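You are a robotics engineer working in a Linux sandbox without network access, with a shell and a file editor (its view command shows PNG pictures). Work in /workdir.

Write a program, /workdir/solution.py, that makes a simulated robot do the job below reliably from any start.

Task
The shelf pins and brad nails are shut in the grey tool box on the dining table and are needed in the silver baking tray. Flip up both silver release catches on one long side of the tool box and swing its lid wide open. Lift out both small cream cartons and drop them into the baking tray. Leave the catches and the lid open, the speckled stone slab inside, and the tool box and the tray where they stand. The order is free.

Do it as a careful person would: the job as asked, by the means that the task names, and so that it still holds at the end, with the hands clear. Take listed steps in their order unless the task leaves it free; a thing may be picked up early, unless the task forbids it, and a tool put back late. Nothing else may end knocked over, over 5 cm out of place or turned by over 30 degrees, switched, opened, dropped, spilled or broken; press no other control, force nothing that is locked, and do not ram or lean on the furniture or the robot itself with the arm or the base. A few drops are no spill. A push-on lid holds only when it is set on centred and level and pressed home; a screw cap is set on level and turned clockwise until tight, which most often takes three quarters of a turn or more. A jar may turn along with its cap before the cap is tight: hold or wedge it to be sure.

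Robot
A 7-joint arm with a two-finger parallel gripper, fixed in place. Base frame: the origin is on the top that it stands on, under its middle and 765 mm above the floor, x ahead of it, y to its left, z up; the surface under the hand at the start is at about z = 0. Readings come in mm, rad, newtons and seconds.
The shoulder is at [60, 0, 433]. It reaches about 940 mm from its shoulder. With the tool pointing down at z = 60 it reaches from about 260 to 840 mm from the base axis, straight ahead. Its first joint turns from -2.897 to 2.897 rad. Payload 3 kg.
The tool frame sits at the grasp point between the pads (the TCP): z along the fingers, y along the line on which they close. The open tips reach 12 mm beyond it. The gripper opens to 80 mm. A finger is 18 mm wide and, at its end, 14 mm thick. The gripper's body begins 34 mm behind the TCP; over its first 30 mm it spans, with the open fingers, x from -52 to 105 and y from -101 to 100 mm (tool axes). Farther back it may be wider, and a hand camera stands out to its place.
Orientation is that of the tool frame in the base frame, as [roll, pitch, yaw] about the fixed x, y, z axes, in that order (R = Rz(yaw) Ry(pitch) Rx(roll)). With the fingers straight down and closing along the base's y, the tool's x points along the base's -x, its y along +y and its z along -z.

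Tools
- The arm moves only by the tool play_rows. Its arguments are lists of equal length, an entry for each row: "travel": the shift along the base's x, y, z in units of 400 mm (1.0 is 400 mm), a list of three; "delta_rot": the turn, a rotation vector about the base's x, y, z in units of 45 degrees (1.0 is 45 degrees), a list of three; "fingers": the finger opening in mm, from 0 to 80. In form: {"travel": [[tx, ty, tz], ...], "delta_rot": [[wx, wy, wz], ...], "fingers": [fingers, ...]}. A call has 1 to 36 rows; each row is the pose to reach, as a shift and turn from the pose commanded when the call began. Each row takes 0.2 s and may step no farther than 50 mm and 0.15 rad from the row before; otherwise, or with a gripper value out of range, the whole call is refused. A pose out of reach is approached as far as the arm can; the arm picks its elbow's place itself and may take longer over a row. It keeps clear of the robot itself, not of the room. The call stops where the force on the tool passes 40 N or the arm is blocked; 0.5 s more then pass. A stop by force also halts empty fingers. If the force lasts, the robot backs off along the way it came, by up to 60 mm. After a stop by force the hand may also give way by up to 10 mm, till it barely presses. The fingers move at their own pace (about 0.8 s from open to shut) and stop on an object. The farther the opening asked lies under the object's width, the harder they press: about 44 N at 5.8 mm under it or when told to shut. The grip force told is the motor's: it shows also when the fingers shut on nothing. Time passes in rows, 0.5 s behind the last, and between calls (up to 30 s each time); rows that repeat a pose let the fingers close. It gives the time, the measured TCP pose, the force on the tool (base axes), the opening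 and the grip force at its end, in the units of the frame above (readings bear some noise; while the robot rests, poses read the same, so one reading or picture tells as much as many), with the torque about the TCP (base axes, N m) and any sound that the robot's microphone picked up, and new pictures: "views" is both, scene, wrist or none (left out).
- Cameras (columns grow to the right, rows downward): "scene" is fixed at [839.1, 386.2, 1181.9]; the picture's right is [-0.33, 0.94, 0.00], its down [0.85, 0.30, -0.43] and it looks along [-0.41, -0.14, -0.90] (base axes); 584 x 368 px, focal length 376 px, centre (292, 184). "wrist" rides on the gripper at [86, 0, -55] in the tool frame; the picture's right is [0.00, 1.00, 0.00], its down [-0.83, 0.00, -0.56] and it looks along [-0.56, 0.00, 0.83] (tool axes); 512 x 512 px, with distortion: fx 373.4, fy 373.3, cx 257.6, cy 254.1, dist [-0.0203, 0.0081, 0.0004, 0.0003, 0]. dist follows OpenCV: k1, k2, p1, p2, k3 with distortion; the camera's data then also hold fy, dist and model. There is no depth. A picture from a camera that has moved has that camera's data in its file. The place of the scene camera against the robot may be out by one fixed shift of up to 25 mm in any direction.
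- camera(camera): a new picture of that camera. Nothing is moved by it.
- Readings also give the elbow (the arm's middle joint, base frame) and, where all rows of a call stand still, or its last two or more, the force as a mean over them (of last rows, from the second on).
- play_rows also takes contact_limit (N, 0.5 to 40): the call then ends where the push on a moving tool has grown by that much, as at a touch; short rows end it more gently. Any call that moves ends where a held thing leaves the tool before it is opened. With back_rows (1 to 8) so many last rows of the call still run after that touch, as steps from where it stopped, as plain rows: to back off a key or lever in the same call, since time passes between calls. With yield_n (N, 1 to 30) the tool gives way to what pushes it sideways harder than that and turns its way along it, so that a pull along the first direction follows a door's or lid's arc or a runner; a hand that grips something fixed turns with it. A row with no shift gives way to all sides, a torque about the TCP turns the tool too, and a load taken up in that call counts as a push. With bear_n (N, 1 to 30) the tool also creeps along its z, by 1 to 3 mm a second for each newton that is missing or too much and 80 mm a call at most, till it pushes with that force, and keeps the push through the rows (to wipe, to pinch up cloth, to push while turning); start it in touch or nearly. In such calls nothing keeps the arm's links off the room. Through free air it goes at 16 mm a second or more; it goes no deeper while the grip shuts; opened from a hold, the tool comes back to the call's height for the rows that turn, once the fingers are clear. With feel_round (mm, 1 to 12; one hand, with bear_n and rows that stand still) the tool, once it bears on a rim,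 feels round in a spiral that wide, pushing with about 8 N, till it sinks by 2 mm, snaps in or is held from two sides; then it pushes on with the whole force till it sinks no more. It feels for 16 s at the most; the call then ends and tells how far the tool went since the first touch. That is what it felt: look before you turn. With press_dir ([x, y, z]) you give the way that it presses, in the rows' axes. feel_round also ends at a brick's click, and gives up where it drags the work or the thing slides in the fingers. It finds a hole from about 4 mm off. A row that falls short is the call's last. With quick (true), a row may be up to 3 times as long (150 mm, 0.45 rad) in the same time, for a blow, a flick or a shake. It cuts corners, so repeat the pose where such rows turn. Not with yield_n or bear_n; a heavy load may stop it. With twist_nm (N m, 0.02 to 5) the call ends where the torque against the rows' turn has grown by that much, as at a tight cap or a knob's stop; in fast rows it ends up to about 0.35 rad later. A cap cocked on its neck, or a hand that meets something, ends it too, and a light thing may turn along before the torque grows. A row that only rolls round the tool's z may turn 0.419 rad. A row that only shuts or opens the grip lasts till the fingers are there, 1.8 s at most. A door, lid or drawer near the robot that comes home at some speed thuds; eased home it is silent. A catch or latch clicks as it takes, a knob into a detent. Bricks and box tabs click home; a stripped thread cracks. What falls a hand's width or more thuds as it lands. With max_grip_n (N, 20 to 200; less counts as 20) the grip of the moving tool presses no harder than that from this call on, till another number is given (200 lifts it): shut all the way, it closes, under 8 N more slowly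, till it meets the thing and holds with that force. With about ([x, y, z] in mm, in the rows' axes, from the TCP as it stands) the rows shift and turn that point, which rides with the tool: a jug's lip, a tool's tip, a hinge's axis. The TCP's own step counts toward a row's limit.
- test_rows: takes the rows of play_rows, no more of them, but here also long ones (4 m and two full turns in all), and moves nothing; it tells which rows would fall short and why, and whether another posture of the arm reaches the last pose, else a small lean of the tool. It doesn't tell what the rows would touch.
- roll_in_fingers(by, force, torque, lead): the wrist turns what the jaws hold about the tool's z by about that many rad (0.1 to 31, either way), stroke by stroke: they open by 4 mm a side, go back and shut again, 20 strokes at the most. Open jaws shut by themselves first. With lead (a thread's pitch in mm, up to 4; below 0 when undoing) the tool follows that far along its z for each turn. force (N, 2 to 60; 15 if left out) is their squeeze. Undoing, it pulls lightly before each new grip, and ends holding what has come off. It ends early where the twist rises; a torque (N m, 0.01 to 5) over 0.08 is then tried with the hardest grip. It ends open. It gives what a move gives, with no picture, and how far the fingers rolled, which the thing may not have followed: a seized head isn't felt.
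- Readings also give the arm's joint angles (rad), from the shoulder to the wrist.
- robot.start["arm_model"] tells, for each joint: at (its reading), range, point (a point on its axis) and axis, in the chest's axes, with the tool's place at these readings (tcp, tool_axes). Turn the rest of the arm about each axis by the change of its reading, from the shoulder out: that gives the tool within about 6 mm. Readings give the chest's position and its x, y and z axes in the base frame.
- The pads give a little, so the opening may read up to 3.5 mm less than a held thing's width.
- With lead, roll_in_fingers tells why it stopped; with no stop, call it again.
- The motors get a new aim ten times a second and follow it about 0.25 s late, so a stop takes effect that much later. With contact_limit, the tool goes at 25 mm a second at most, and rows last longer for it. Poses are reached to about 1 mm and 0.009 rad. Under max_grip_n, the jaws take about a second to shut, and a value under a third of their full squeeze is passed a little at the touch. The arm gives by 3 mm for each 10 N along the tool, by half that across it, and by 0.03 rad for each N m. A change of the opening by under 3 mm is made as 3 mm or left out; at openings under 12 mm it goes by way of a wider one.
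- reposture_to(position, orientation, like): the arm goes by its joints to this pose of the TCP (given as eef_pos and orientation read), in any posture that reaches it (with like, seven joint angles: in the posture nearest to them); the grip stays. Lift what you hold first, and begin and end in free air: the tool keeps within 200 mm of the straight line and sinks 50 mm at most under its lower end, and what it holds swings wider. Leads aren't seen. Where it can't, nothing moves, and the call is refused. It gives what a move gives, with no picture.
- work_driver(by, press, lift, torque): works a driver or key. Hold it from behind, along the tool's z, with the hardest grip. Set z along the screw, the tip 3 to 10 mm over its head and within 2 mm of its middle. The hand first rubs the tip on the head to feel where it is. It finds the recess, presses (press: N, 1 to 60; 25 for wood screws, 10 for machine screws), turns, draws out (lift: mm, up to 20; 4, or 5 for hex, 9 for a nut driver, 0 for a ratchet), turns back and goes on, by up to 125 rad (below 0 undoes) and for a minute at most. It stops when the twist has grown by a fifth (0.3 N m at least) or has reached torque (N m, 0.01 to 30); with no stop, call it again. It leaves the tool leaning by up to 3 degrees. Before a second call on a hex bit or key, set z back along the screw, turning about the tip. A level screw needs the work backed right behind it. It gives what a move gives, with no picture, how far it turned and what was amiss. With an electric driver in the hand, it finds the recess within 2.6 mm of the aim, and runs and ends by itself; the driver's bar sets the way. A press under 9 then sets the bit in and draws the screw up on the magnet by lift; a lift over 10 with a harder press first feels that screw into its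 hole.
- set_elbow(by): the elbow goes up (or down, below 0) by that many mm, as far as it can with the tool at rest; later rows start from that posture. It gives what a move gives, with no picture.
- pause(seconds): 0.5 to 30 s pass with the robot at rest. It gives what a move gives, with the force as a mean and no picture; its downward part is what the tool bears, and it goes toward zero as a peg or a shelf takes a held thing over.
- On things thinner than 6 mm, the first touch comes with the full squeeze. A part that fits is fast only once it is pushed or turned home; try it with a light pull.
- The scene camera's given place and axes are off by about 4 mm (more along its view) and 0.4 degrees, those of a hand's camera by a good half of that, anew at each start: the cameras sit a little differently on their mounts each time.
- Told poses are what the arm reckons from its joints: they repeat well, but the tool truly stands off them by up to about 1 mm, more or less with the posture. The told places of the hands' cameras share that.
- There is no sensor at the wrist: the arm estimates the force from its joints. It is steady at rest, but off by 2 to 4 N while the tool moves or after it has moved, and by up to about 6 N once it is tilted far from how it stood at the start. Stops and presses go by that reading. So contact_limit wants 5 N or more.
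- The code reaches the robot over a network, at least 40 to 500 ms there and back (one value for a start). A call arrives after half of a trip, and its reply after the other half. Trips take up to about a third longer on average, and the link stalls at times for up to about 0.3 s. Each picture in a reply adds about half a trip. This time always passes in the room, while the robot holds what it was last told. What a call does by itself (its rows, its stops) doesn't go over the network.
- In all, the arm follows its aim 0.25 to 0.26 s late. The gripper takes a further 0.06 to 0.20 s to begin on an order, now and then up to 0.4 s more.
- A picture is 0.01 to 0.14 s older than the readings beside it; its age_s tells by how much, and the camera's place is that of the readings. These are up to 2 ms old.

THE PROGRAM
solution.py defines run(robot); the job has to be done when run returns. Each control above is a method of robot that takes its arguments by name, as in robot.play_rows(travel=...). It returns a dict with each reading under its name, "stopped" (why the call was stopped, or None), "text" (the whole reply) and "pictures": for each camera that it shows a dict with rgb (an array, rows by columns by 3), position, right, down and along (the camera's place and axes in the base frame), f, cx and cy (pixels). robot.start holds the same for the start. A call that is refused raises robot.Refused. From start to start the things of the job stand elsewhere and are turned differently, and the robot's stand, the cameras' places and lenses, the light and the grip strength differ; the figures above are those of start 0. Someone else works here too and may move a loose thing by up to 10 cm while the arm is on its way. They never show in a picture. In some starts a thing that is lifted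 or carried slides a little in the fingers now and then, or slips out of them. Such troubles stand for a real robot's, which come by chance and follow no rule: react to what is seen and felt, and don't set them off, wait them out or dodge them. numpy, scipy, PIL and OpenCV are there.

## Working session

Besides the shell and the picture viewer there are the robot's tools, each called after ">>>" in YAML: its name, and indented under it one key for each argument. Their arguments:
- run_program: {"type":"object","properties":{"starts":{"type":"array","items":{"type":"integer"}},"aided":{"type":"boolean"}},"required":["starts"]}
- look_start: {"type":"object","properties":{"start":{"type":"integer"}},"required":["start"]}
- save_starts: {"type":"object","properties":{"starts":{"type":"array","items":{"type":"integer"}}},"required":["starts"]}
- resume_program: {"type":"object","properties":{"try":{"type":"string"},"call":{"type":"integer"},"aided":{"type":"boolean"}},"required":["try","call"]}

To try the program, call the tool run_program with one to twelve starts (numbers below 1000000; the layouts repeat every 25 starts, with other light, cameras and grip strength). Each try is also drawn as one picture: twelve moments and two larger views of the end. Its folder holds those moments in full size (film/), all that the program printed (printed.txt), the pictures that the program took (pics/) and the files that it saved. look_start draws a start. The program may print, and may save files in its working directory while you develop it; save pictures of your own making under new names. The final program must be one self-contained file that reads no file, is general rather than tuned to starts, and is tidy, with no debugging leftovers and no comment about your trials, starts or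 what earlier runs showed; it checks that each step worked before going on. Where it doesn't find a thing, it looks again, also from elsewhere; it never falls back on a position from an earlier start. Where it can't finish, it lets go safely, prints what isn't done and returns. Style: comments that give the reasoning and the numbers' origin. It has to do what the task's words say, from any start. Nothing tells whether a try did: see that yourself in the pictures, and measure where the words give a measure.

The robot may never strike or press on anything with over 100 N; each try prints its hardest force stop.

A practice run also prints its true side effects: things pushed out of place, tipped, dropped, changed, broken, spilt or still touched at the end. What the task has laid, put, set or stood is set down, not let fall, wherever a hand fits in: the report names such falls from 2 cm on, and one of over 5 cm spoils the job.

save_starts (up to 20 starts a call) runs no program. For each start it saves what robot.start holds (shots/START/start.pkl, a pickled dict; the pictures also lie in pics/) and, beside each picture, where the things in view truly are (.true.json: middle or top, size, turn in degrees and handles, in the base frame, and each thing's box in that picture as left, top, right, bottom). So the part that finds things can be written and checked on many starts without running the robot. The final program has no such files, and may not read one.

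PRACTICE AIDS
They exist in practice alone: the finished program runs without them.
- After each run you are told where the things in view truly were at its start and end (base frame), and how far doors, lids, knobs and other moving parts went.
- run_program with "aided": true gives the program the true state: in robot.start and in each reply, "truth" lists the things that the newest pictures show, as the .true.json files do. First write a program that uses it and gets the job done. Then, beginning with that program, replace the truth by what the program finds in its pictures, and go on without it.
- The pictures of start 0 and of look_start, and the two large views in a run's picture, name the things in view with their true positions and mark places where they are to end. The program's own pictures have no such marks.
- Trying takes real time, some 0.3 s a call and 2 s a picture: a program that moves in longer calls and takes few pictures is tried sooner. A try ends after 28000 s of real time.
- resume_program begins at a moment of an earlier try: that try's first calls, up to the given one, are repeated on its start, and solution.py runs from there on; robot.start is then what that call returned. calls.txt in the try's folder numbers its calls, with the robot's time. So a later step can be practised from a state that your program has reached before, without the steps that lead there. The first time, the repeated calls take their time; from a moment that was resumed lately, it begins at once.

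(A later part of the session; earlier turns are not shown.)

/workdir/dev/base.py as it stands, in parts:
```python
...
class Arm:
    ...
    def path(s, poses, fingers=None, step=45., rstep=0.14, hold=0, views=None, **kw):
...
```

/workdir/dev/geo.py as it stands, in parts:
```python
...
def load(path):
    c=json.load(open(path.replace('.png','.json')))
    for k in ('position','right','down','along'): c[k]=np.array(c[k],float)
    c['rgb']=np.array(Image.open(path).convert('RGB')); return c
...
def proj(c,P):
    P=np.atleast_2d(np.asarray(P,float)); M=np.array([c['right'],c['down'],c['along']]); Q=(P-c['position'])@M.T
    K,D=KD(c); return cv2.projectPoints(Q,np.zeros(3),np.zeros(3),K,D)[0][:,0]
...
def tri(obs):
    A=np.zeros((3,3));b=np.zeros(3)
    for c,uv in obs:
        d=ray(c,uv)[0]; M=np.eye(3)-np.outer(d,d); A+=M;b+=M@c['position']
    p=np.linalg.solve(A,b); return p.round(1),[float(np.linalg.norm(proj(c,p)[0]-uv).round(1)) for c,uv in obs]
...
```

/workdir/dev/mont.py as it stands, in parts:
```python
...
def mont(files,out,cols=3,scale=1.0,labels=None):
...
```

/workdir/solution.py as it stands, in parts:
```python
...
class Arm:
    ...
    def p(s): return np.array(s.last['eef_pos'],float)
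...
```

```bash
cd /workdir; for d in $(ls -d runs/* | tail -n 1); do echo $d; cut -c1-600 $d/printed.txt; done
```

```text
runs/007_start13
t=3.8 p=[541.4, 151.2, 329.6] F=[1.3, 0.9, 0.9] gap=80.1 gf=0.1 q=[0.719, 0.012, -0.415, 2.34, 0.005, 0.791, 0.3] stop=None
cam side 45 [556.4, 149.7, 129.6] [1.2, 0.0, 1.9] stopped in row 9: the force on the tool changed by as much as was asked; the commanded pose now lies on the row's line, as far along as the tool got
cam side 60 [570.6, 149.8, 130.5] [0.1, 0.6, -0.2] stopped in row 8: the force on the tool changed by as much as was asked; the commanded pose now lies on the row's line, as far along as the tool got
cam side 75 [586.0, 149.8, 130.3] [0.1, -0.2, 1.3] stopped in row 8: the force on the tool changed by as much as was asked; the commanded pose now lies on the row's line, as far along as the tool got
cam side 90 [600.7, 149.8, 129.8] [2.7, -0.3, 1.7] stopped in row 8: the force on the tool changed by as much as was asked; the commanded pose now lies on the row's line, as far along as the tool got
cam side 105 [615.6, 151.0, 116.2] [1.8, 0.8, 0.8] stopped in row 10: the force on the tool changed by as much as was asked; the commanded pose now lies on the row's line, as far along as the tool got
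cam side 115 [626.0, 150.1, 100.8] [0.9, 0.0, 0.5] None
t: 52.1
eef_pos: [543.0, 150.5, 330.2]
orientation: [3.14, -0.003, 0.0]
force: [2.1, -0.9, 0.5]
torque: [0.18, 0.27, -0.01]
finger_gap: 40.0
finger_force: 0.1
joint angles: [0.546, 0.012, -0.244, 2.339, 0.0, 0.789, -2.84]
elbow: [142.0, 26.9, 747.9]
joints allow a turn about the tool's z of: [4.887, -0.698]
chest position: [0.1, -0.1, 432.9]
chest axes: [[1.0, 0.0, 0.0], [0.0, 1.0, 0.0], [0.0, 0.0, 1.0]]
back side 14 [525.3, 204.4, 145.3] [0.5, -0.5, 0.6] stopped in row 7: the force on the tool changed by as much as was asked; the commanded pose now lies on the row's line, as far along as the tool got
back side 22 [532.7, 204.3, 147.9] [0.8, 1.9, 2.3] stopped in row 7: the force on the tool changed by as much as was asked; the commanded pose now lies on the row's line, as far along as the tool got
back side 30 [540.9, 204.8, 134.2] [0.2, -0.5, 0.9] stopped in row 8: the force on the tool changed by as much as was asked; the commanded pose now lies on the row's line, as far along as the tool got
back side 38 [549.1, 205.4, 134.0] [0.7, 0.3, 2.2] stopped in row 8: the force on the tool changed by as much as was asked; the commanded pose now lies on the row's line, as far along as the tool got
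back side 46 [557.1, 204.8, 134.1] [-0.5, -0.4, 1.3] stopped in row 8: the force on the tool changed by as much as was asked; the commanded pose now lies on the row's line, as far along as the tool got
back side 54 [564.6, 209.6, 70.3] [0.5, 1.3, 1.5] None
t: 90.6
eef_pos: [564.6, 209.6, 70.3]
orientation: [-3.136, -0.005, 0.0]
force: [0.5, 1.3, 1.5]
torque: [-0.11, 0.05, 0.12]
finger_gap: 9.9
finger_force: 0.0
joint angles: [0.536, 0.709, -0.11, 2.14, 0.253, 0.298, -2.932]
elbow: [295.1, 128.9, 619.1]
joints allow a turn about the tool's z of: [5.585, -1.571]
chest position: [0.1, -0.1, 432.9]
chest axes: [[1.0, 0.0, 0.0], [0.0, 1.0, 0.0], [0.0, 0.0, 1.0]]
t: 94.9
eef_pos: [797.2, 166.2, 266.5]
orientation: [-3.14, 0.235, 0.002]
force: [0.9, 1.5, 0.6]
torque: [-0.1, 0.3, 0.14]
finger_gap: 9.9
finger_force: 0.1
joint angles: [0.255, 1.23, -0.164, 0.489, 0.199, 1.66, -2.967]
elbow: [378.0, 69.0, 461.9]
out of reach, approached as far as the arm can: row 7 (row 7: the arm is stretched; short by 40.0 mm and 0.035 rad)
joints allow a turn about the tool's z of: [5.061, -0.698]
chest position: [0.1, -0.1, 432.9]
chest axes: [[1.0, -0.0001, 0.0], [0.0001, 1.0, 0.0], [0.0, 0.0, 1.0]] None dict_keys(['stopped', 'text', 't', 'eef_pos', 'orientation', 'force', 'torque', 'finger_gap', 'finger_force', 'joint angles', 'elbow', 'out of reach, approached as far as the arm can', "joints allow a turn about the tool's z of", 'chest position', 'chest axes', 'truth', 'pictures'])
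t: 96.5
eef_pos: [756.7, 166.7, 267.0]
orientation: [-3.14, 0.235, 0.002]
force: [1.8, 1.7, 1.5]
torque: [0.09, 0.23, 0.0]
finger_gap: 9.9
finger_force: 0.1
joint angles: [0.323, 0.874, -0.162, 1.133, 0.176, 1.377, -2.993]
elbow: [343.9, 80.9, 572.8]
joints allow a turn about the tool's z of: [5.236, -0.698]
chest position: [0.1, -0.1, 432.9]
chest axes: [[1.0, 0.0, 0.0], [0.0, 1.0, 0.0], [0.0, 0.0, 1.0]]
{'stopped': None, 'text': 'would fall short: row 1 (row 1: the arm is stretched; short by 160.0 mm and 0.0 rad; no clear posture reaches the last pose from here)', 'would fall short': 'row 1 (row 1: the arm is stretched; short by 160.0 mm and 0.0 rad; no clear posture reaches the last pose from here)', 'truth': [{'name': 'tool box left catch', 'centre': [525.0, 38.0, 115.0], 'handles': [[528.0, 38.0, 131.0]], 'moves': 'turns', 'axis': [0.0, 1.0, 0.0], 'pivot': [515.0, 38.0, 91.0], 'now': 0.1, 'shut_open': [0.0, 100.0]}, {'name': 'tool box right catch', 'centre': [525.0, 262.0, 115.0], 'handles
{'stopped': None, 'text': 'every row is in reach', 'every row is in reach': '', 'truth': [{'name': 'tool box left catch', 'centre': [525.0, 38.0, 115.0], 'handles': [[528.0, 38.0, 131.0]], 'moves': 'turns', 'axis': [0.0, 1.0, 0.0], 'pivot': [515.0, 38.0, 91.0], 'now': 0.1, 'shut_open': [0.0, 100.0]}, {'name': 'tool box right catch', 'centre': [525.0, 262.0, 115.0], 'handles': [[528.0, 262.0, 131.0]], 'moves': 'turns', 'axis': [0.0, 1.0, 0.0], 'pivot': [515.0, 262.0, 91.0], 'now': 0.1, 'shut_open': [0.0, 100.0]}, {'name': 'tool box lid', 'centre': [414.0, 150.0, 170.0], 'handles': [[522.0, 150.
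```

```bash
cd /workdir && cat > /tmp/a.py <<'EOF'
import sys,pickle; sys.path.insert(0,'dev')
from geo import *; from mont import mont
def start(s):
    return pickle.load(open(f'shots/{s}/start.pkl','rb'))
print({s:start(s)['chest position'] for s in range(25)})
print([start(s)['joint angles'][:3] for s in range(25)])
C={s:start(s)['pictures']['scene'] for s in range(25)}
print(tri([(C[9],(418,118)),(C[5],(1477-1168,467-368)),(C[8],(1613-1168,880-736)),(C[6],(393,843-736))]))
# ortho maps
ims=[]
for s in (2,6,9,14,11,21):
    c=C[s]; xs=np.arange(1100,-400,-3.); ys=np.arange(1200,-600,-3.)
    X,Y=np.meshgrid(xs,ys,indexing='ij'); uv=proj(c,np.c_[X.ravel(),Y.ravel(),0*X.ravel()]).reshape(*X.shape,2).astype(np.float32)
    im=cv2.remap(c['rgb'],uv[...,0],uv[...,1],cv2.INTER_LINEAR)
    for x in range(-200,1100,200): 
        i=int((1100-x)/3); im[i,::4]=(255,0,0); cv2.putText(im,str(x),(0,i),0,0.4,(255,255,0))
    for y in range(-400,1200,200): 
        j=int((1200-y)/3); im[::4,j]=(255,0,0); cv2.putText(im,str(y),(j,12),0,0.4,(255,255,0))
    ims.append(im)
mont(ims,'v/m.png',3,1,['2','6','9','14','11','21'])
EOF
python3 /tmp/a.py
```

```text
{0: [-0.1, -0.0, 433.0], 1: [0.1, -0.2, 433.1], 2: [0.1, -0.1, 433.3], 3: [-0.0, -0.1, 433.1], 4: [0.1, 0.1, 433.1], 5: [0.1, 0.1, 433.1], 6: [-0.0, 0.1, 432.9], 7: [0.1, -0.2, 433.0], 8: [-0.1, 0.0, 432.9], 9: [0.1, 0.2, 433.0], 10: [0.0, 0.1, 433.0], 11: [-0.1, 0.2, 432.9], 12: [0.0, -0.0, 433.0], 13: [0.1, -0.1, 432.9], 14: [-0.1, -0.2, 433.1], 15: [-0.1, 0.2, 432.9], 16: [-0.1, 0.2, 432.9], 17: [-0.0, 0.0, 433.1], 18: [-0.0, -0.0, 433.0], 19: [0.1, -0.1, 433.1], 20: [-0.0, -0.2, 433.0], 21: [-0.1, -0.1, 432.9], 22: [0.1, -0.2, 433.0], 23: [0.1, -0.1, 433.2], 24: [-0.1, -0.0, 432.8]}
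[[0.675, -0.497, -0.014], [1.176, -0.361, 0.038], [0.997, -0.583, 0.082], [0.941, -0.658, -0.131], [0.545, -0.386, 0.042], [0.035, -0.658, -0.131], [0.105, -0.792, -0.29], [1.14, -0.145, -0.138], [-0.129, -0.754, -0.293], [0.0, -0.307, 0.021], [0.463, -0.696, 0.031], [-1.257, -0.41, -0.002], [-1.187, -0.119, -0.01], [1.108, -0.255, 0.063], [1.094, -0.099, 0.051], [0.037, -0.503, 0.016], [0.335, -0.681, -0.073], [-0.419, -0.541, -0.051], [-0.195, -0.717, -0.332], [1.105, -0.195, -0.017], [-0.016, -0.789, -0.339], [0.056, -0.691, -0.098], [1.183, -0.283, 0.038], [-0.134, -0.201, -0.016], [0.916, -0.127, 0.079]]
(array([-185.9,  165.9,   49.7]), [4.5, 2.7, 1.9, 4.9])
```

View /workdir/v/m.png

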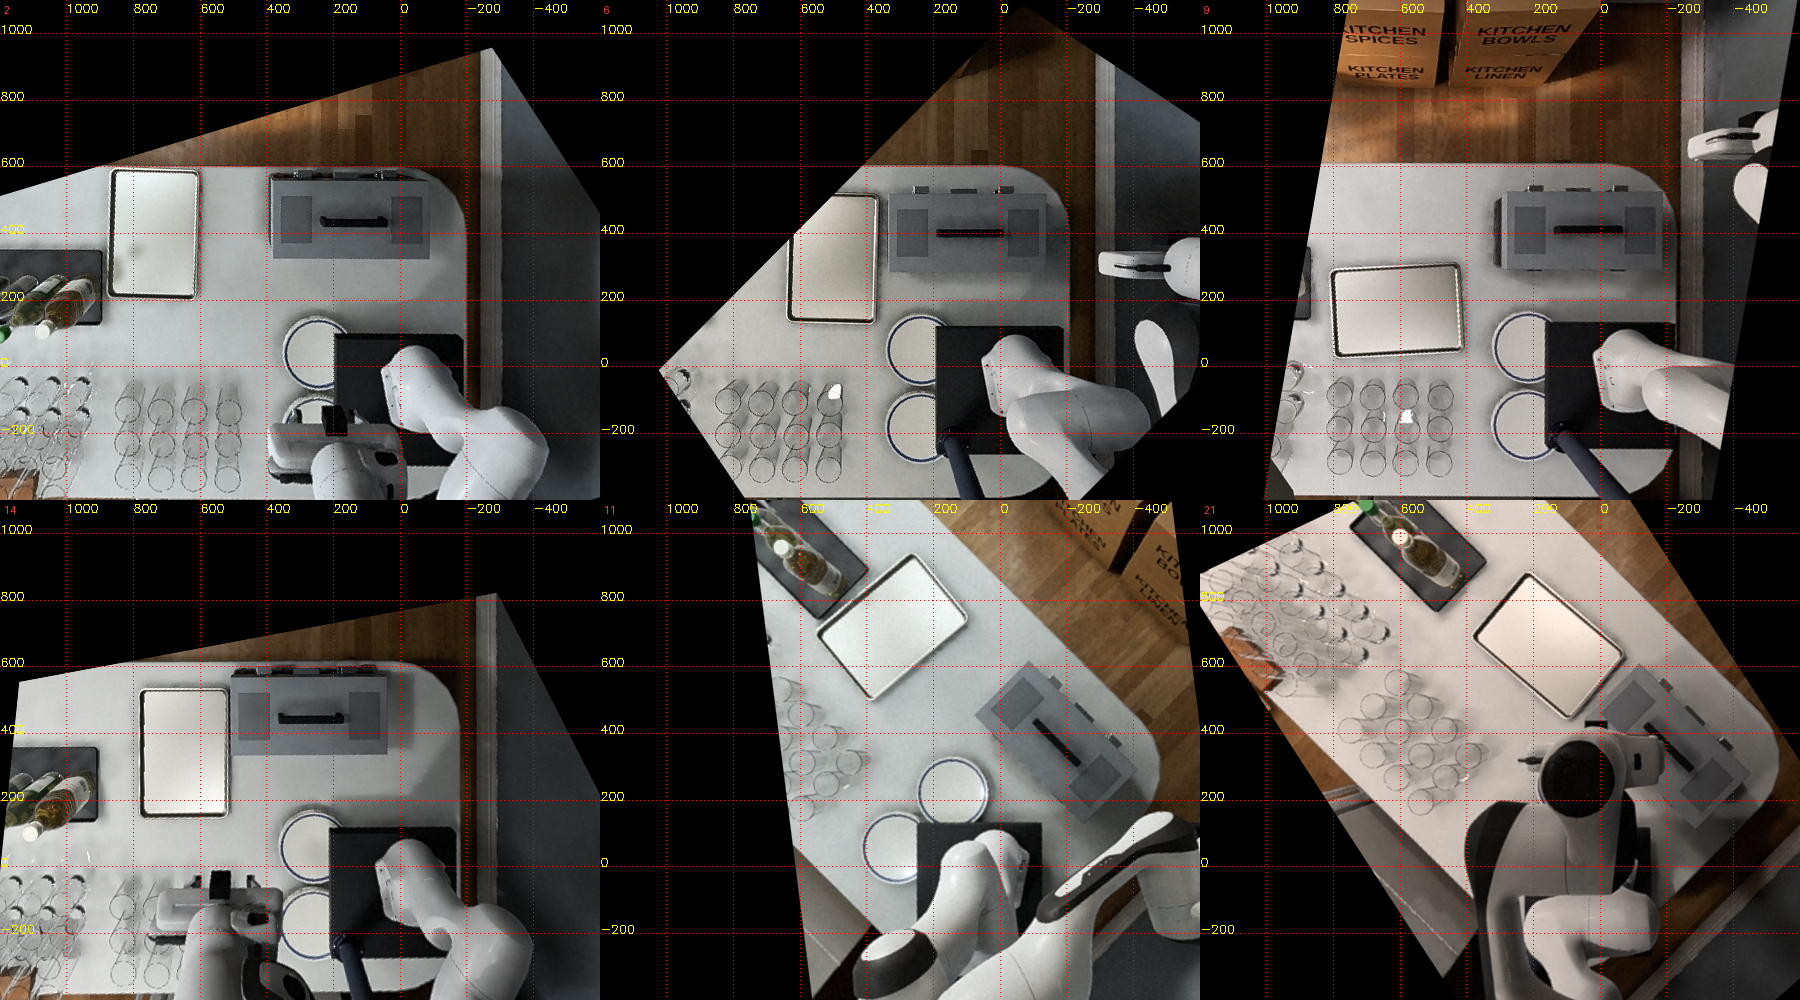

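```bash
cd /workdir && cat > dev/aided.py <<'EOF'
import pickle
from collections import namedtuple
import numpy as np, cv2
from scipy.spatial.transform import Rotation

SHOULDER = np.array([60., 0., 433.])
UPPER_ARM, FOREARM = 326.6, 392.8
UP = np.array([0., 0., 1.])
Pose = namedtuple('Pose', 'p heading lean')

def wrap(a): return (a + np.pi) % (2*np.pi) - np.pi
def axes(heading, lean):
    c, s, a, b = np.cos(heading), np.sin(heading), np.cos(lean), np.sin(lean)
    x = np.array([c*a, s*a, b]); z = np.array([c*b, s*b, -a])
    return np.c_[x, np.cross(z, x), z]
def wrist_of(pose):
    z = axes(pose.heading, pose.lean)[:, 2]
    w = pose.p - 207*z
    d = SHOULDER - w; d -= z*(d@z)
    return w + 88*d/np.linalg.norm(d)
def stretch(pose): return np.linalg.norm(wrist_of(pose)-SHOULDER)
def twist(pose):
    az = np.arctan2(pose.p[1], pose.p[0]-SHOULDER[0])
    return wrap(pose.heading-np.pi-az-0.785)+0.785, az

class Arm:
    def __init__(s, robot):
        s.robot = robot; s.now = robot.start; s.opening = 80.; s.log=[('start',robot.start)]
        s.sync()
    def sync(s):
        s.p = np.array(s.now['eef_pos'], float)
        s.R = Rotation.from_euler('xyz', s.now['orientation']).as_matrix()
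    def pose(s):
        x = s.R[:, 0]
        return Pose(s.p.copy(), np.arctan2(x[1], x[0]), np.arcsin(x[2]))
    def move(s, *poses, step=40., opening=None, rest=0, views=None, tag=None, **kw):
        if opening is not None: s.opening = opening
        def vec(q):
            t, az = twist(q); return np.r_[q.p, t+az+np.pi, q.lean]
        rows = []; a = vec(s.pose())
        for q in poses or [s.pose()]:
            b = vec(q)
            n = max(1, int(np.ceil(max(np.linalg.norm(b[:3]-a[:3])/step, np.linalg.norm(b[3:]-a[3:])/0.13))))
            rows += [a+(b-a)*i/n for i in range(1, n+1)]; a = b
        rows += [rows[-1]]*rest
        while rows:
            n = 36 if len(rows) <= 36 and np.ptp(np.array(rows)[:,3]) < 2.6 else 20
            part, rows = rows[:n], rows[n:]
            Rs = [axes(r[3], r[4]) for r in part]
            extra = dict(views=views) if views and not rows else {}
            s.now = s.robot.play_rows(travel=[((r[:3]-s.p)/400).tolist() for r in part],
                delta_rot=[(Rotation.from_matrix(R@s.R.T).as_rotvec()/(np.pi/4)).tolist() for R in Rs],
                fingers=[s.opening]*len(part), **kw, **extra)
            r=s.now
            short = 'out of reach' in r['text']
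            s.log.append((tag if not rows else None,r))
            print(f"{tag} t={r['t']:.1f} p={r['eef_pos']} F={r['force']} gap={r['finger_gap']} gf={r['finger_force']} q={r['joint angles']} {r['stopped'] or ''}", [l for l in r['text'].split('\n') if l.startswith(('out of','sound','heard'))] or '')
            if r['stopped'] or short:
                s.sync(); return False
            s.p, s.R = part[-1][:3], Rs[-1]
        return True

class Frame:
    def __init__(s, x, y, yaw):
        s.c = np.array([x, y, 0.]); s.yaw = yaw
        s.R = Rotation.from_euler('z', yaw).as_matrix()
    def at(s, *p): return s.c + np.asarray(p[0] if len(p) == 1 else p, float)@s.R.T
    def local(s, p): return (np.asarray(p)-s.c)@s.R
    def front(s, u, v, z, lean): return Pose(s.at(u, v, z), s.yaw, -np.radians(lean))
    def back(s, u, v, z, lean): return Pose(s.at(u, v, z), s.yaw+np.pi, np.radians(lean))

def swing(piv, pt, deg):
    a = np.radians(deg); d = np.array(pt, float)-piv
    return np.array(piv)+[d[0]*np.cos(a)-d[1]*np.sin(a), d[0]*np.sin(a)+d[1]*np.cos(a)]
def truth(r): return {t['name']: t for t in r['truth']}

def lid_gap(box, pose):
    w = wrist_of(pose); d = w-SHOULDER; L = np.linalg.norm(d); d /= L
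    n = UP-d*d[2]; n /= np.linalg.norm(n)
    a = (UPPER_ARM**2-FOREARM**2+L*L)/(2*L)
    e = SHOULDER+a*d+np.sqrt(max(UPPER_ARM**2-a*a, 0))*n
    left = np.cross(n, d); R = axes(pose.heading, pose.lean)
    pts = [(w+(e-w)*t, 60) for t in (0, .15, .3, .5)]+[(w+(e-w)*t+85*left, 48) for t in (0, .15, .3)]
    pts += [(pose.p+R@[x, y, z], r) for x, y, z, r in ((0,75,-65,32),(0,-75,-65,32),(85,0,-70,30),(0,0,-130,52),(0,0,-220,52))]
    q = box.local(np.array([p for p, _ in pts]))
    c, s = np.cos(np.radians(105)), np.sin(np.radians(105))
    du, dz = q[:, 0]+102, q[:, 2]-125
    l = np.c_[du*c+dz*s, q[:, 1], -du*s+dz*c]
    g1 = np.linalg.norm(l-np.clip(l, [0, -200, 0], [205, 200, 55]), axis=1)
    g2 = np.linalg.norm(q-np.clip(q, [-100, -200, 0], [100, 200, 125]), axis=1)
    return (np.minimum(g1, g2)-[r for _, r in pts]).min()

LEAN = 22
def spots(box, tray, others, left):
    out = []
    for h in np.arange(24)*np.pi/12:
        R = np.array([[np.cos(h), np.sin(h)], [-np.sin(h), np.cos(h)]])
        hand = np.abs(np.array([[x, y] for x in (-65, 85) for y in (-102, 102)])@R).max(0)
        for a in np.arange(-120, 121, 20.):
            for b in np.arange(-60, 61, 15.):
                c = np.array([[x, y] for x in (-65, 85) for y in (-102, 102)])@R+[a, b]
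                if (np.abs(c) > [205, 145]).any(): continue
                q = Pose(tray.at(a, b, 53), tray.yaw+h, np.radians(LEAN))
                if any(np.linalg.norm((q.p-o)[:2]) < 135 for o in others): continue
                hi = q._replace(p=q.p+[0, 0, 160])
                t = twist(q)[0]
                if max(stretch(q), stretch(hi)) > 695 or not -1.4 < t < 3.0: continue
                g = lid_gap(box, q)
                if g < 15: continue
                turn = abs(t+twist(q)[1]+np.pi-(box.yaw+np.pi))
                out.append((max(0, 70-g)*2+turn*15+max(0, stretch(q)-660)+0.1*np.hypot(a, 2*b), q, g))
    out.sort(key=lambda o: o[0])
    if left < 2: return out[0]
    P = np.array([o[1].p for o in out]); C = np.array([o[0] for o in out])
    D = np.linalg.norm(P[:, None]-P[None], axis=2)
    i, j = np.unravel_index(np.argmin(C[:, None]+C[None]+1e4*(D < 140)), D.shape)
    return out[i] if out[i][2] > out[j][2] else out[j]

def run(robot):
    A = Arm(robot)
    try: job(robot, A)
    finally: pickle.dump(A.log, open('log.pkl', 'wb'))

def job(robot, A):
    T = {}
    def known():
        for _, r in A.log: T.update(truth(r))
        return T
    def box_now():
        lid = known()['tool box lid']; v = -np.array(lid['axis']); yaw = np.arctan2(v[1], v[0])-np.pi/2
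        return Frame(lid['pivot'][0]+102*np.cos(yaw), lid['pivot'][1]+102*np.sin(yaw), yaw)
    def tray_now():
        t = known()['baking tray']; return Frame(*t['centre'][:2], np.radians(t['yaw']))
    def state(): print('   ', {k[9:]: t['now'] for k, t in known().items() if 'now' in t}, box_now().c.round(), tray_now().c)
    def tray_view(tag):
        t = tray_now(); d = t.c-SHOULDER*[1,1,0]; az = np.arctan2(d[1], d[0]); d /= np.linalg.norm(d)
        A.move(Pose(t.c-150*d+[0, 0, 420], az+np.pi, np.radians(8)), views='both', tag=tag, rest=1)
    B = box_now()
    A.move(B.back(30, 0, 480, 28), views='both', tag='top', rest=1)
    B = box_now()
    A.move(B.front(150, 0, 330, 0), views='wrist', tag='front', rest=1)
    for v in (-112, 112):
        B = box_now()
        A.move(B.front(125, v, 205, 20), opening=62, views='wrist', tag='hover_catch', rest=1)
        B = box_now()
        A.move(B.front(121, v, 160, 20))
        c, off = np.array((114., 135.)), np.array((4., 5.))
        u, z = c+off
        A.move(B.front(u, v, z, 20), step=10, contact_limit=8, tag='down')
        A.move(opening=0, max_grip_n=20, rest=5, tag='pinch')
        for lo, hi in ((0, 30), (30, 65), (65, 97)):
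            P = []
            for b in np.linspace(lo, hi, 7)[1:]:
                u, z = swing((104, 91), c, -b)+off; P.append(B.front(u, v, z, 20))
            A.move(*P, rest=1, tag='arc')
        A.move(opening=62, rest=2, tag='release')
        A.move(B.front(u, v, 205, 20), B.front(150, 0, 330, 0), opening=80, views='wrist', tag='front', rest=1); state()
    B = box_now()
    A.move(B.front(122, 0, 205, 28), views='wrist', tag='hover_lip', rest=1)
    B = box_now()
    c, off = np.array((112., 134.)), np.array((4., 4.))
    A.move(B.front(118, 0, 160, 28))
    u, z = c+off
    A.move(B.front(u, 0, z, 28), step=10, contact_limit=8, tag='down')
    A.move(opening=0, max_grip_n=30, rest=5, tag='pinch')
    for lo, hi in ((0, 4), (4, 30), (30, 60), (60, 80), (80, 95), (95, 102)):
        P = []
        for b in np.linspace(lo, hi, int((hi-lo)/4)+2)[1:]:
            u, z = swing((-102, 125), c, b)+off; P.append(B.front(u, 0, z, 28))
        if not A.move(*P, rest=1, tag='lid', views='scene' if hi==60 else None): break
    A.move(opening=80, rest=3, tag='release')
    A.move(B.front(u+10, 0, z+60, 28), B.front(30, 0, 440, 10), B.back(30, 0, 480, 28), views='both', tag='top', rest=1); state()
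    tray_view('tray')
    placed = []
    names = sorted(('shelf pin box', 'brad nail box'), key=lambda n: np.linalg.norm(known()[n]['centre']-tray_now().c))
    for k, name in enumerate(names):
        B = box_now()
        A.move(B.back(40, 0, 400, LEAN), B.back(40, 0, 300, LEAN), views='wrist', tag='inside', rest=1)
        t = known()[name]; C = Frame(*t['centre'][:2], B.yaw+wrap(2*(np.radians(t['yaw'])-B.yaw))/2)
        A.move(C.back(3, 0, 190, LEAN), views='wrist', tag='hover_carton', rest=1)
        t = known()[name]; C = Frame(*t['centre'][:2], B.yaw+wrap(2*(np.radians(t['yaw'])-B.yaw))/2)
        print(t)
        A.move(C.back(3, 0, 110, LEAN), step=25)
        A.move(C.back(3, 0, 75, LEAN), step=10, contact_limit=8, tag='down')
        A.move(opening=0, max_grip_n=35, rest=5, tag='grip')
        ok = A.move(C.back(3, 0, 215, LEAN), step=20, rest=2, views='both', tag='lifted')
        if ok:
            cost, q, g = spots(B, tray_now(), [np.array(known()[n]['centre']) for n in placed], 2-k)
            print('spot', cost, q, g, stretch(q), twist(q))
            side = np.sign(B.local(q.p)[1])
            ok = A.move(B.back(10, side*260, 215, LEAN), q._replace(p=q.p+[0, 0, 162]), step=25, rest=1, views='both', tag='over_tray')
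        if ok:
            cost, q, g = spots(B, tray_now(), [np.array(known()[n]['centre']) for n in placed], 2-k)
            ok = A.move(q._replace(p=q.p+[0, 0, 162]), q._replace(p=q.p+[0, 0, 35]), step=25)
        if ok:
            A.move(q._replace(p=q.p+[0, 0, -8]), step=10, contact_limit=5, tag='set')
        else:
            A.move(views='both', rest=3, tag='slipped')
        A.move(opening=80, rest=3, tag='release')
        q = A.pose()
        A.move(q._replace(p=np.r_[q.p[:2], 230]), views='wrist', tag='above_placed', rest=1)
        A.move(q._replace(p=np.r_[q.p[:2]*0.9, 400]))
        tray_view('tray'); placed.append(name); state()
    print({n: known()[n] for n in names})
EOF
cp dev/aided.py solution.py
```

```text
(no output)
```

>>> run_program:
  starts: [0,6]
  aided: true

```text
start 0: the program ran to its end; ended at 143 s after 62 calls; force stops 0; side effects: none; picture: runs/008_start0/film.png
truly, at the start (base frame, mm): tool box left catch middle [703.0, -47.0, 115.0], turned to 0.0 degrees (shut 0.0, open 100.0); tool box right catch middle [703.0, 177.0, 115.0], turned to 0.0 degrees (shut 0.0, open 100.0); tool box lid middle [592.0, 65.0, 170.0], turned to -0.0 degrees (shut 0.0, open 105.0); baking tray middle [526.0, 611.0, 9.0], turned -4.0 degrees
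truly, at the end (base frame, mm): tool box left catch middle [715.0, -48.0, 78.0], turned to 100.0 degrees (shut 0.0, open 100.0); tool box right catch middle [716.0, 176.0, 78.0], turned to 100.0 degrees (shut 0.0, open 100.0); tool box lid middle [417.0, 65.0, 213.0], turned to 105.0 degrees (shut 0.0, open 105.0); shelf pin box middle [402.0, 589.0, 34.0], turned -4.0 degrees; baking tray middle [526.0, 611.0, 9.0], turned -4.0 degrees; brad nail box middle [546.0, 579.0, 34.0], turned 176.0 degrees
truly, parts that move: tool box left catch turns from 0 (shut) to 100 (open) degrees: 0 at the start, 0 to 100 on the way, 100 at the end; tool box right catch turns from 0 (shut) to 100 (open) degrees: 0 at the start, 0 to 100 on the way, 100 at the end; tool box lid turns from 0 (shut) to 105 (open) degrees: -0 at the start, -0 to 105 on the way, 105 at the end
ame': 'brad nail box', 'centre': [590.0, -5.0, 54.0], 'size': [100.0, 65.0, 60.0], 'yaw': 0.0, 'tilt': 0, 'foot_top_z': [24.0, 84.0]}
None t=112.8 p=[592.5, -5.2, 109.6] F=[0.0, 1.4, -0.9] gap=80.0 gf=0.0 q=[0.052, 0.689, -0.063, 1.927, 0.045, 0.913, -0.04]  
down t=114.8 p=[592.7, -5.4, 74.6] F=[0.8, 0.7, 0.2] gap=80.0 gf=0.0 q=[0.068, 0.771, -0.077, 1.894, 0.068, 0.864, -0.054]  
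grip t=117.2 p=[592.6, -5.2, 74.7] F=[-0.2, 1.3, 1.3] gap=63.5 gf=34.4 q=[0.068, 0.771, -0.077, 1.895, 0.07, 0.864, -0.056]  
lifted t=119.6 p=[591.9, -5.4, 215.2] F=[-1.8, 1.0, -0.6] gap=63.5 gf=33.7 q=[0.079, 0.468, -0.093, 1.967, 0.04, 1.093, -0.04]  
spot 52.40124757298705 Pose(p=array([543.85858679, 579.67794902,  53.        ]), heading=np.float64(-0.06981317007977318), lean=np.float64(0.3839724354387525)) 75.241176309638 658.1183243069864 (np.float64(2.1965288745685445), np.float64(0.8752506089414755))
over_tray t=124.5 p=[584.8, 388.6, 215.0] F=[-0.5, 1.4, 0.0] gap=63.5 gf=34.7 q=[0.525, 0.82, 0.171, 1.361, -0.166, 1.358, -0.033]  
over_tray t=128.9 p=[543.2, 579.3, 215.1] F=[-1.2, 0.0, -2.5] gap=63.5 gf=35.1 q=[0.621, 0.864, 0.393, 1.443, -0.869, 0.826, -1.625]  
None t=131.1 p=[543.4, 579.1, 88.7] F=[-0.9, -0.6, -0.5] gap=63.5 gf=34.3 q=[0.688, 1.112, 0.3, 1.312, -0.951, 0.702, -1.539]  
set t=133.3 p=[543.1, 579.8, 54.9] F=[0.2, 1.3, -0.2] gap=63.5 gf=35.1 q=[0.707, 1.194, 0.279, 1.246, -0.962, 0.681, -1.529] stopped in row 5: the force on the tool changed by as much as was asked; the commanded pose now lies on the row's line, as far along as the tool got 
release t=134.7 p=[543.1, 579.7, 54.9] F=[0.1, 0.8, -0.2] gap=80.0 gf=0.0 q=[0.707, 1.194, 0.279, 1.246, -0.962, 0.681, -1.529]  
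above_placed t=136.5 p=[543.1, 579.8, 229.9] F=[-1.9, 0.1, 0.0] gap=80.0 gf=0.1 q=[0.63, 0.838, 0.389, 1.445, -0.843, 0.846, -1.644]  
None t=138.2 p=[488.0, 521.2, 399.8] F=[-0.1, 1.6, 0.7] gap=80.0 gf=0.1 q=[0.48, 0.363, 0.529, 1.773, -0.644, 0.948, -1.752]  
tray t=142.4 p=[435.2, 490.8, 419.9] F=[-0.6, 1.4, -0.7] gap=80.0 gf=0.1 q=[0.614, 0.321, 0.349, 1.662, -0.105, 1.318, 0.065]  
    {'left catch': 100.0, 'right catch': 100.0, 'lid': 105.0} [590.  65.   0.] [526. 611.   0.]
{'shelf pin box': {'name': 'shelf pin box', 'centre': [402.0, 589.0, 34.0], 'size': [100.0, 65.0, 60.0], 'yaw': -4.0, 'tilt': 0, 'foot_top_z': [4.0, 64.0]}, 'brad nail box': {'name': 'brad nail box', 'centre': [546.0, 579.0, 34.0], 'size': [100.0, 65.0, 60.0], 'yaw': 176.0, 'tilt': 0, 'foot_top_z': [4.0, 64.0]}}

start 6: the program ran to its end; ended at 134 s after 61 calls; force stops 0; side effects: none; picture: runs/008_start6/film.png
truly, at the start (base frame, mm): tool box left catch middle [524.0, 38.0, 115.0], turned to 0.0 degrees (shut 0.0, open 100.0); tool box right catch middle [524.0, 262.0, 115.0], turned to 0.0 degrees (shut 0.0, open 100.0); tool box lid middle [413.0, 150.0, 170.0], turned to -0.0 degrees (shut 0.0, open 105.0); baking tray middle [333.0, 510.0, 9.0], turned 178.0 degrees
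truly, at the end (base frame, mm): tool box left catch middle [538.0, 38.0, 78.0], turned to 100.0 degrees (shut 0.0, open 100.0); tool box right catch middle [537.0, 262.0, 78.0], turned to 100.0 degrees (shut 0.0, open 100.0); tool box lid middle [239.0, 150.0, 213.0], turned to 105.0 degrees (shut 0.0, open 105.0); shelf pin box middle [400.0, 158.0, 54.0], turned 0.0 degrees; baking tray middle [333.0, 510.0, 9.0], turned 178.0 degrees; brad nail box middle [412.0, 82.0, 54.0], turned 0.0 degrees
truly, parts that move: tool box left catch turns from 0 (shut) to 100 (open) degrees: 0 at the start, 0 to 100 on the way, 100 at the end; tool box right catch turns from 0 (shut) to 100 (open) degrees: 0 at the start, 0 to 100 on the way, 100 at the end; tool box lid turns from 0 (shut) to 105 (open) degrees: -0 at the start, -0 to 105 on the way, 105 at the end

hover_carton t=108.3 p=[415.1, 81.3, 189.5] F=[-0.8, -0.4, 1.1] gap=79.7 gf=0.0 q=[-0.084, 0.157, 0.274, 2.58, 0.044, 0.789, 0.157]  
{'name': 'brad nail box', 'centre': [412.0, 81.0, 54.0], 'size': [100.0, 65.0, 60.0], 'yaw': 0.0, 'tilt': 0, 'foot_top_z': [24.0, 84.0]}
None t=109.8 p=[415.5, 81.4, 109.2] F=[-0.4, -0.1, 1.0] gap=79.7 gf=0.0 q=[-0.091, 0.414, 0.255, 2.534, -0.073, 0.588, 0.23]  
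down t=111.2 p=[415.7, 81.2, 98.5] F=[-0.4, -0.5, 0.0] gap=79.7 gf=0.0 q=[-0.084, 0.447, 0.244, 2.525, -0.084, 0.562, 0.234] stopped in row 3: the force on the tool changed by as much as was asked; the commanded pose now lies on the row's line, as far along as the tool got 
grip t=113.1 p=[415.6, 81.2, 98.7] F=[-0.1, -1.0, 1.6] gap=0.0 gf=22.4 q=[-0.082, 0.447, 0.243, 2.524, -0.086, 0.564, 0.237]  
lifted t=115.3 p=[414.6, 81.0, 215.1] F=[-1.2, 0.2, 0.5] gap=0.0 gf=22.3 q=[-0.126, 0.082, 0.319, 2.581, 0.063, 0.859, 0.145]  
spot 13.940006640597039 Pose(p=array([453.97388414, 535.79378521,  53.        ]), heading=np.float64(3.1066860685499065), lean=np.float64(0.3839724354387525)) 72.79118236751785 648.0985748183577 (np.float64(-0.9716706636486664), np.float64(0.9367640786087799))
over_tray t=120.5 p=[453.2, 536.0, 214.7] F=[-0.9, -0.8, 0.8] gap=0.0 gf=21.9 q=[0.501, 0.817, 0.466, 1.496, -0.038, 1.138, 0.927]  
None t=122.9 p=[454.1, 536.1, 88.0] F=[-1.1, -0.8, -0.1] gap=0.0 gf=22.2 q=[0.559, 1.054, 0.4, 1.41, -0.075, 0.986, 0.892]  
set t=125.2 p=[453.8, 535.6, 45.3] F=[-0.5, -0.9, 1.3] gap=0.0 gf=21.9 q=[0.579, 1.148, 0.38, 1.349, -0.084, 0.949, 0.878]  
release t=127.3 p=[453.8, 535.8, 45.2] F=[0.1, -0.7, -0.1] gap=79.7 gf=0.0 q=[0.579, 1.147, 0.379, 1.351, -0.082, 0.948, 0.883]  
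above_placed t=129.1 p=[453.7, 535.3, 230.3] F=[0.2, -0.3, -0.1] gap=79.7 gf=0.0 q=[0.494, 0.789, 0.473, 1.501, -0.03, 1.155, 0.932]  
None t=130.8 p=[408.3, 482.1, 400.0] F=[-1.4, -0.5, 1.1] gap=79.7 gf=0.1 q=[0.367, 0.354, 0.557, 1.719, 0.127, 1.347, 0.911]  
tray t=133.4 p=[261.9, 377.1, 419.5] F=[0.3, 0.5, -0.9] gap=79.7 gf=0.0 q=[0.433, -0.325, 0.606, 2.36, 0.187, 1.203, -0.159]  
    {'left catch': 100.0, 'right catch': 100.0, 'lid': 105.0} [412. 150.   0.] [333. 510.   0.]
{'shelf pin box': {'name': 'shelf pin box', 'centre': [400.0, 158.0, 54.0], 'size': [100.0, 65.0, 60.0], 'yaw': 0.0, 'tilt': 0, 'foot_top_z': [24.0, 84.0]}, 'brad nail box': {'name': 'brad nail box', 'centre': [412.0, 82.0, 54.0], 'size': [100.0, 65.0, 60.0], 'yaw': 0.0, 'tilt': 0, 'foot_top_z': [24.0, 84.0]}}
```

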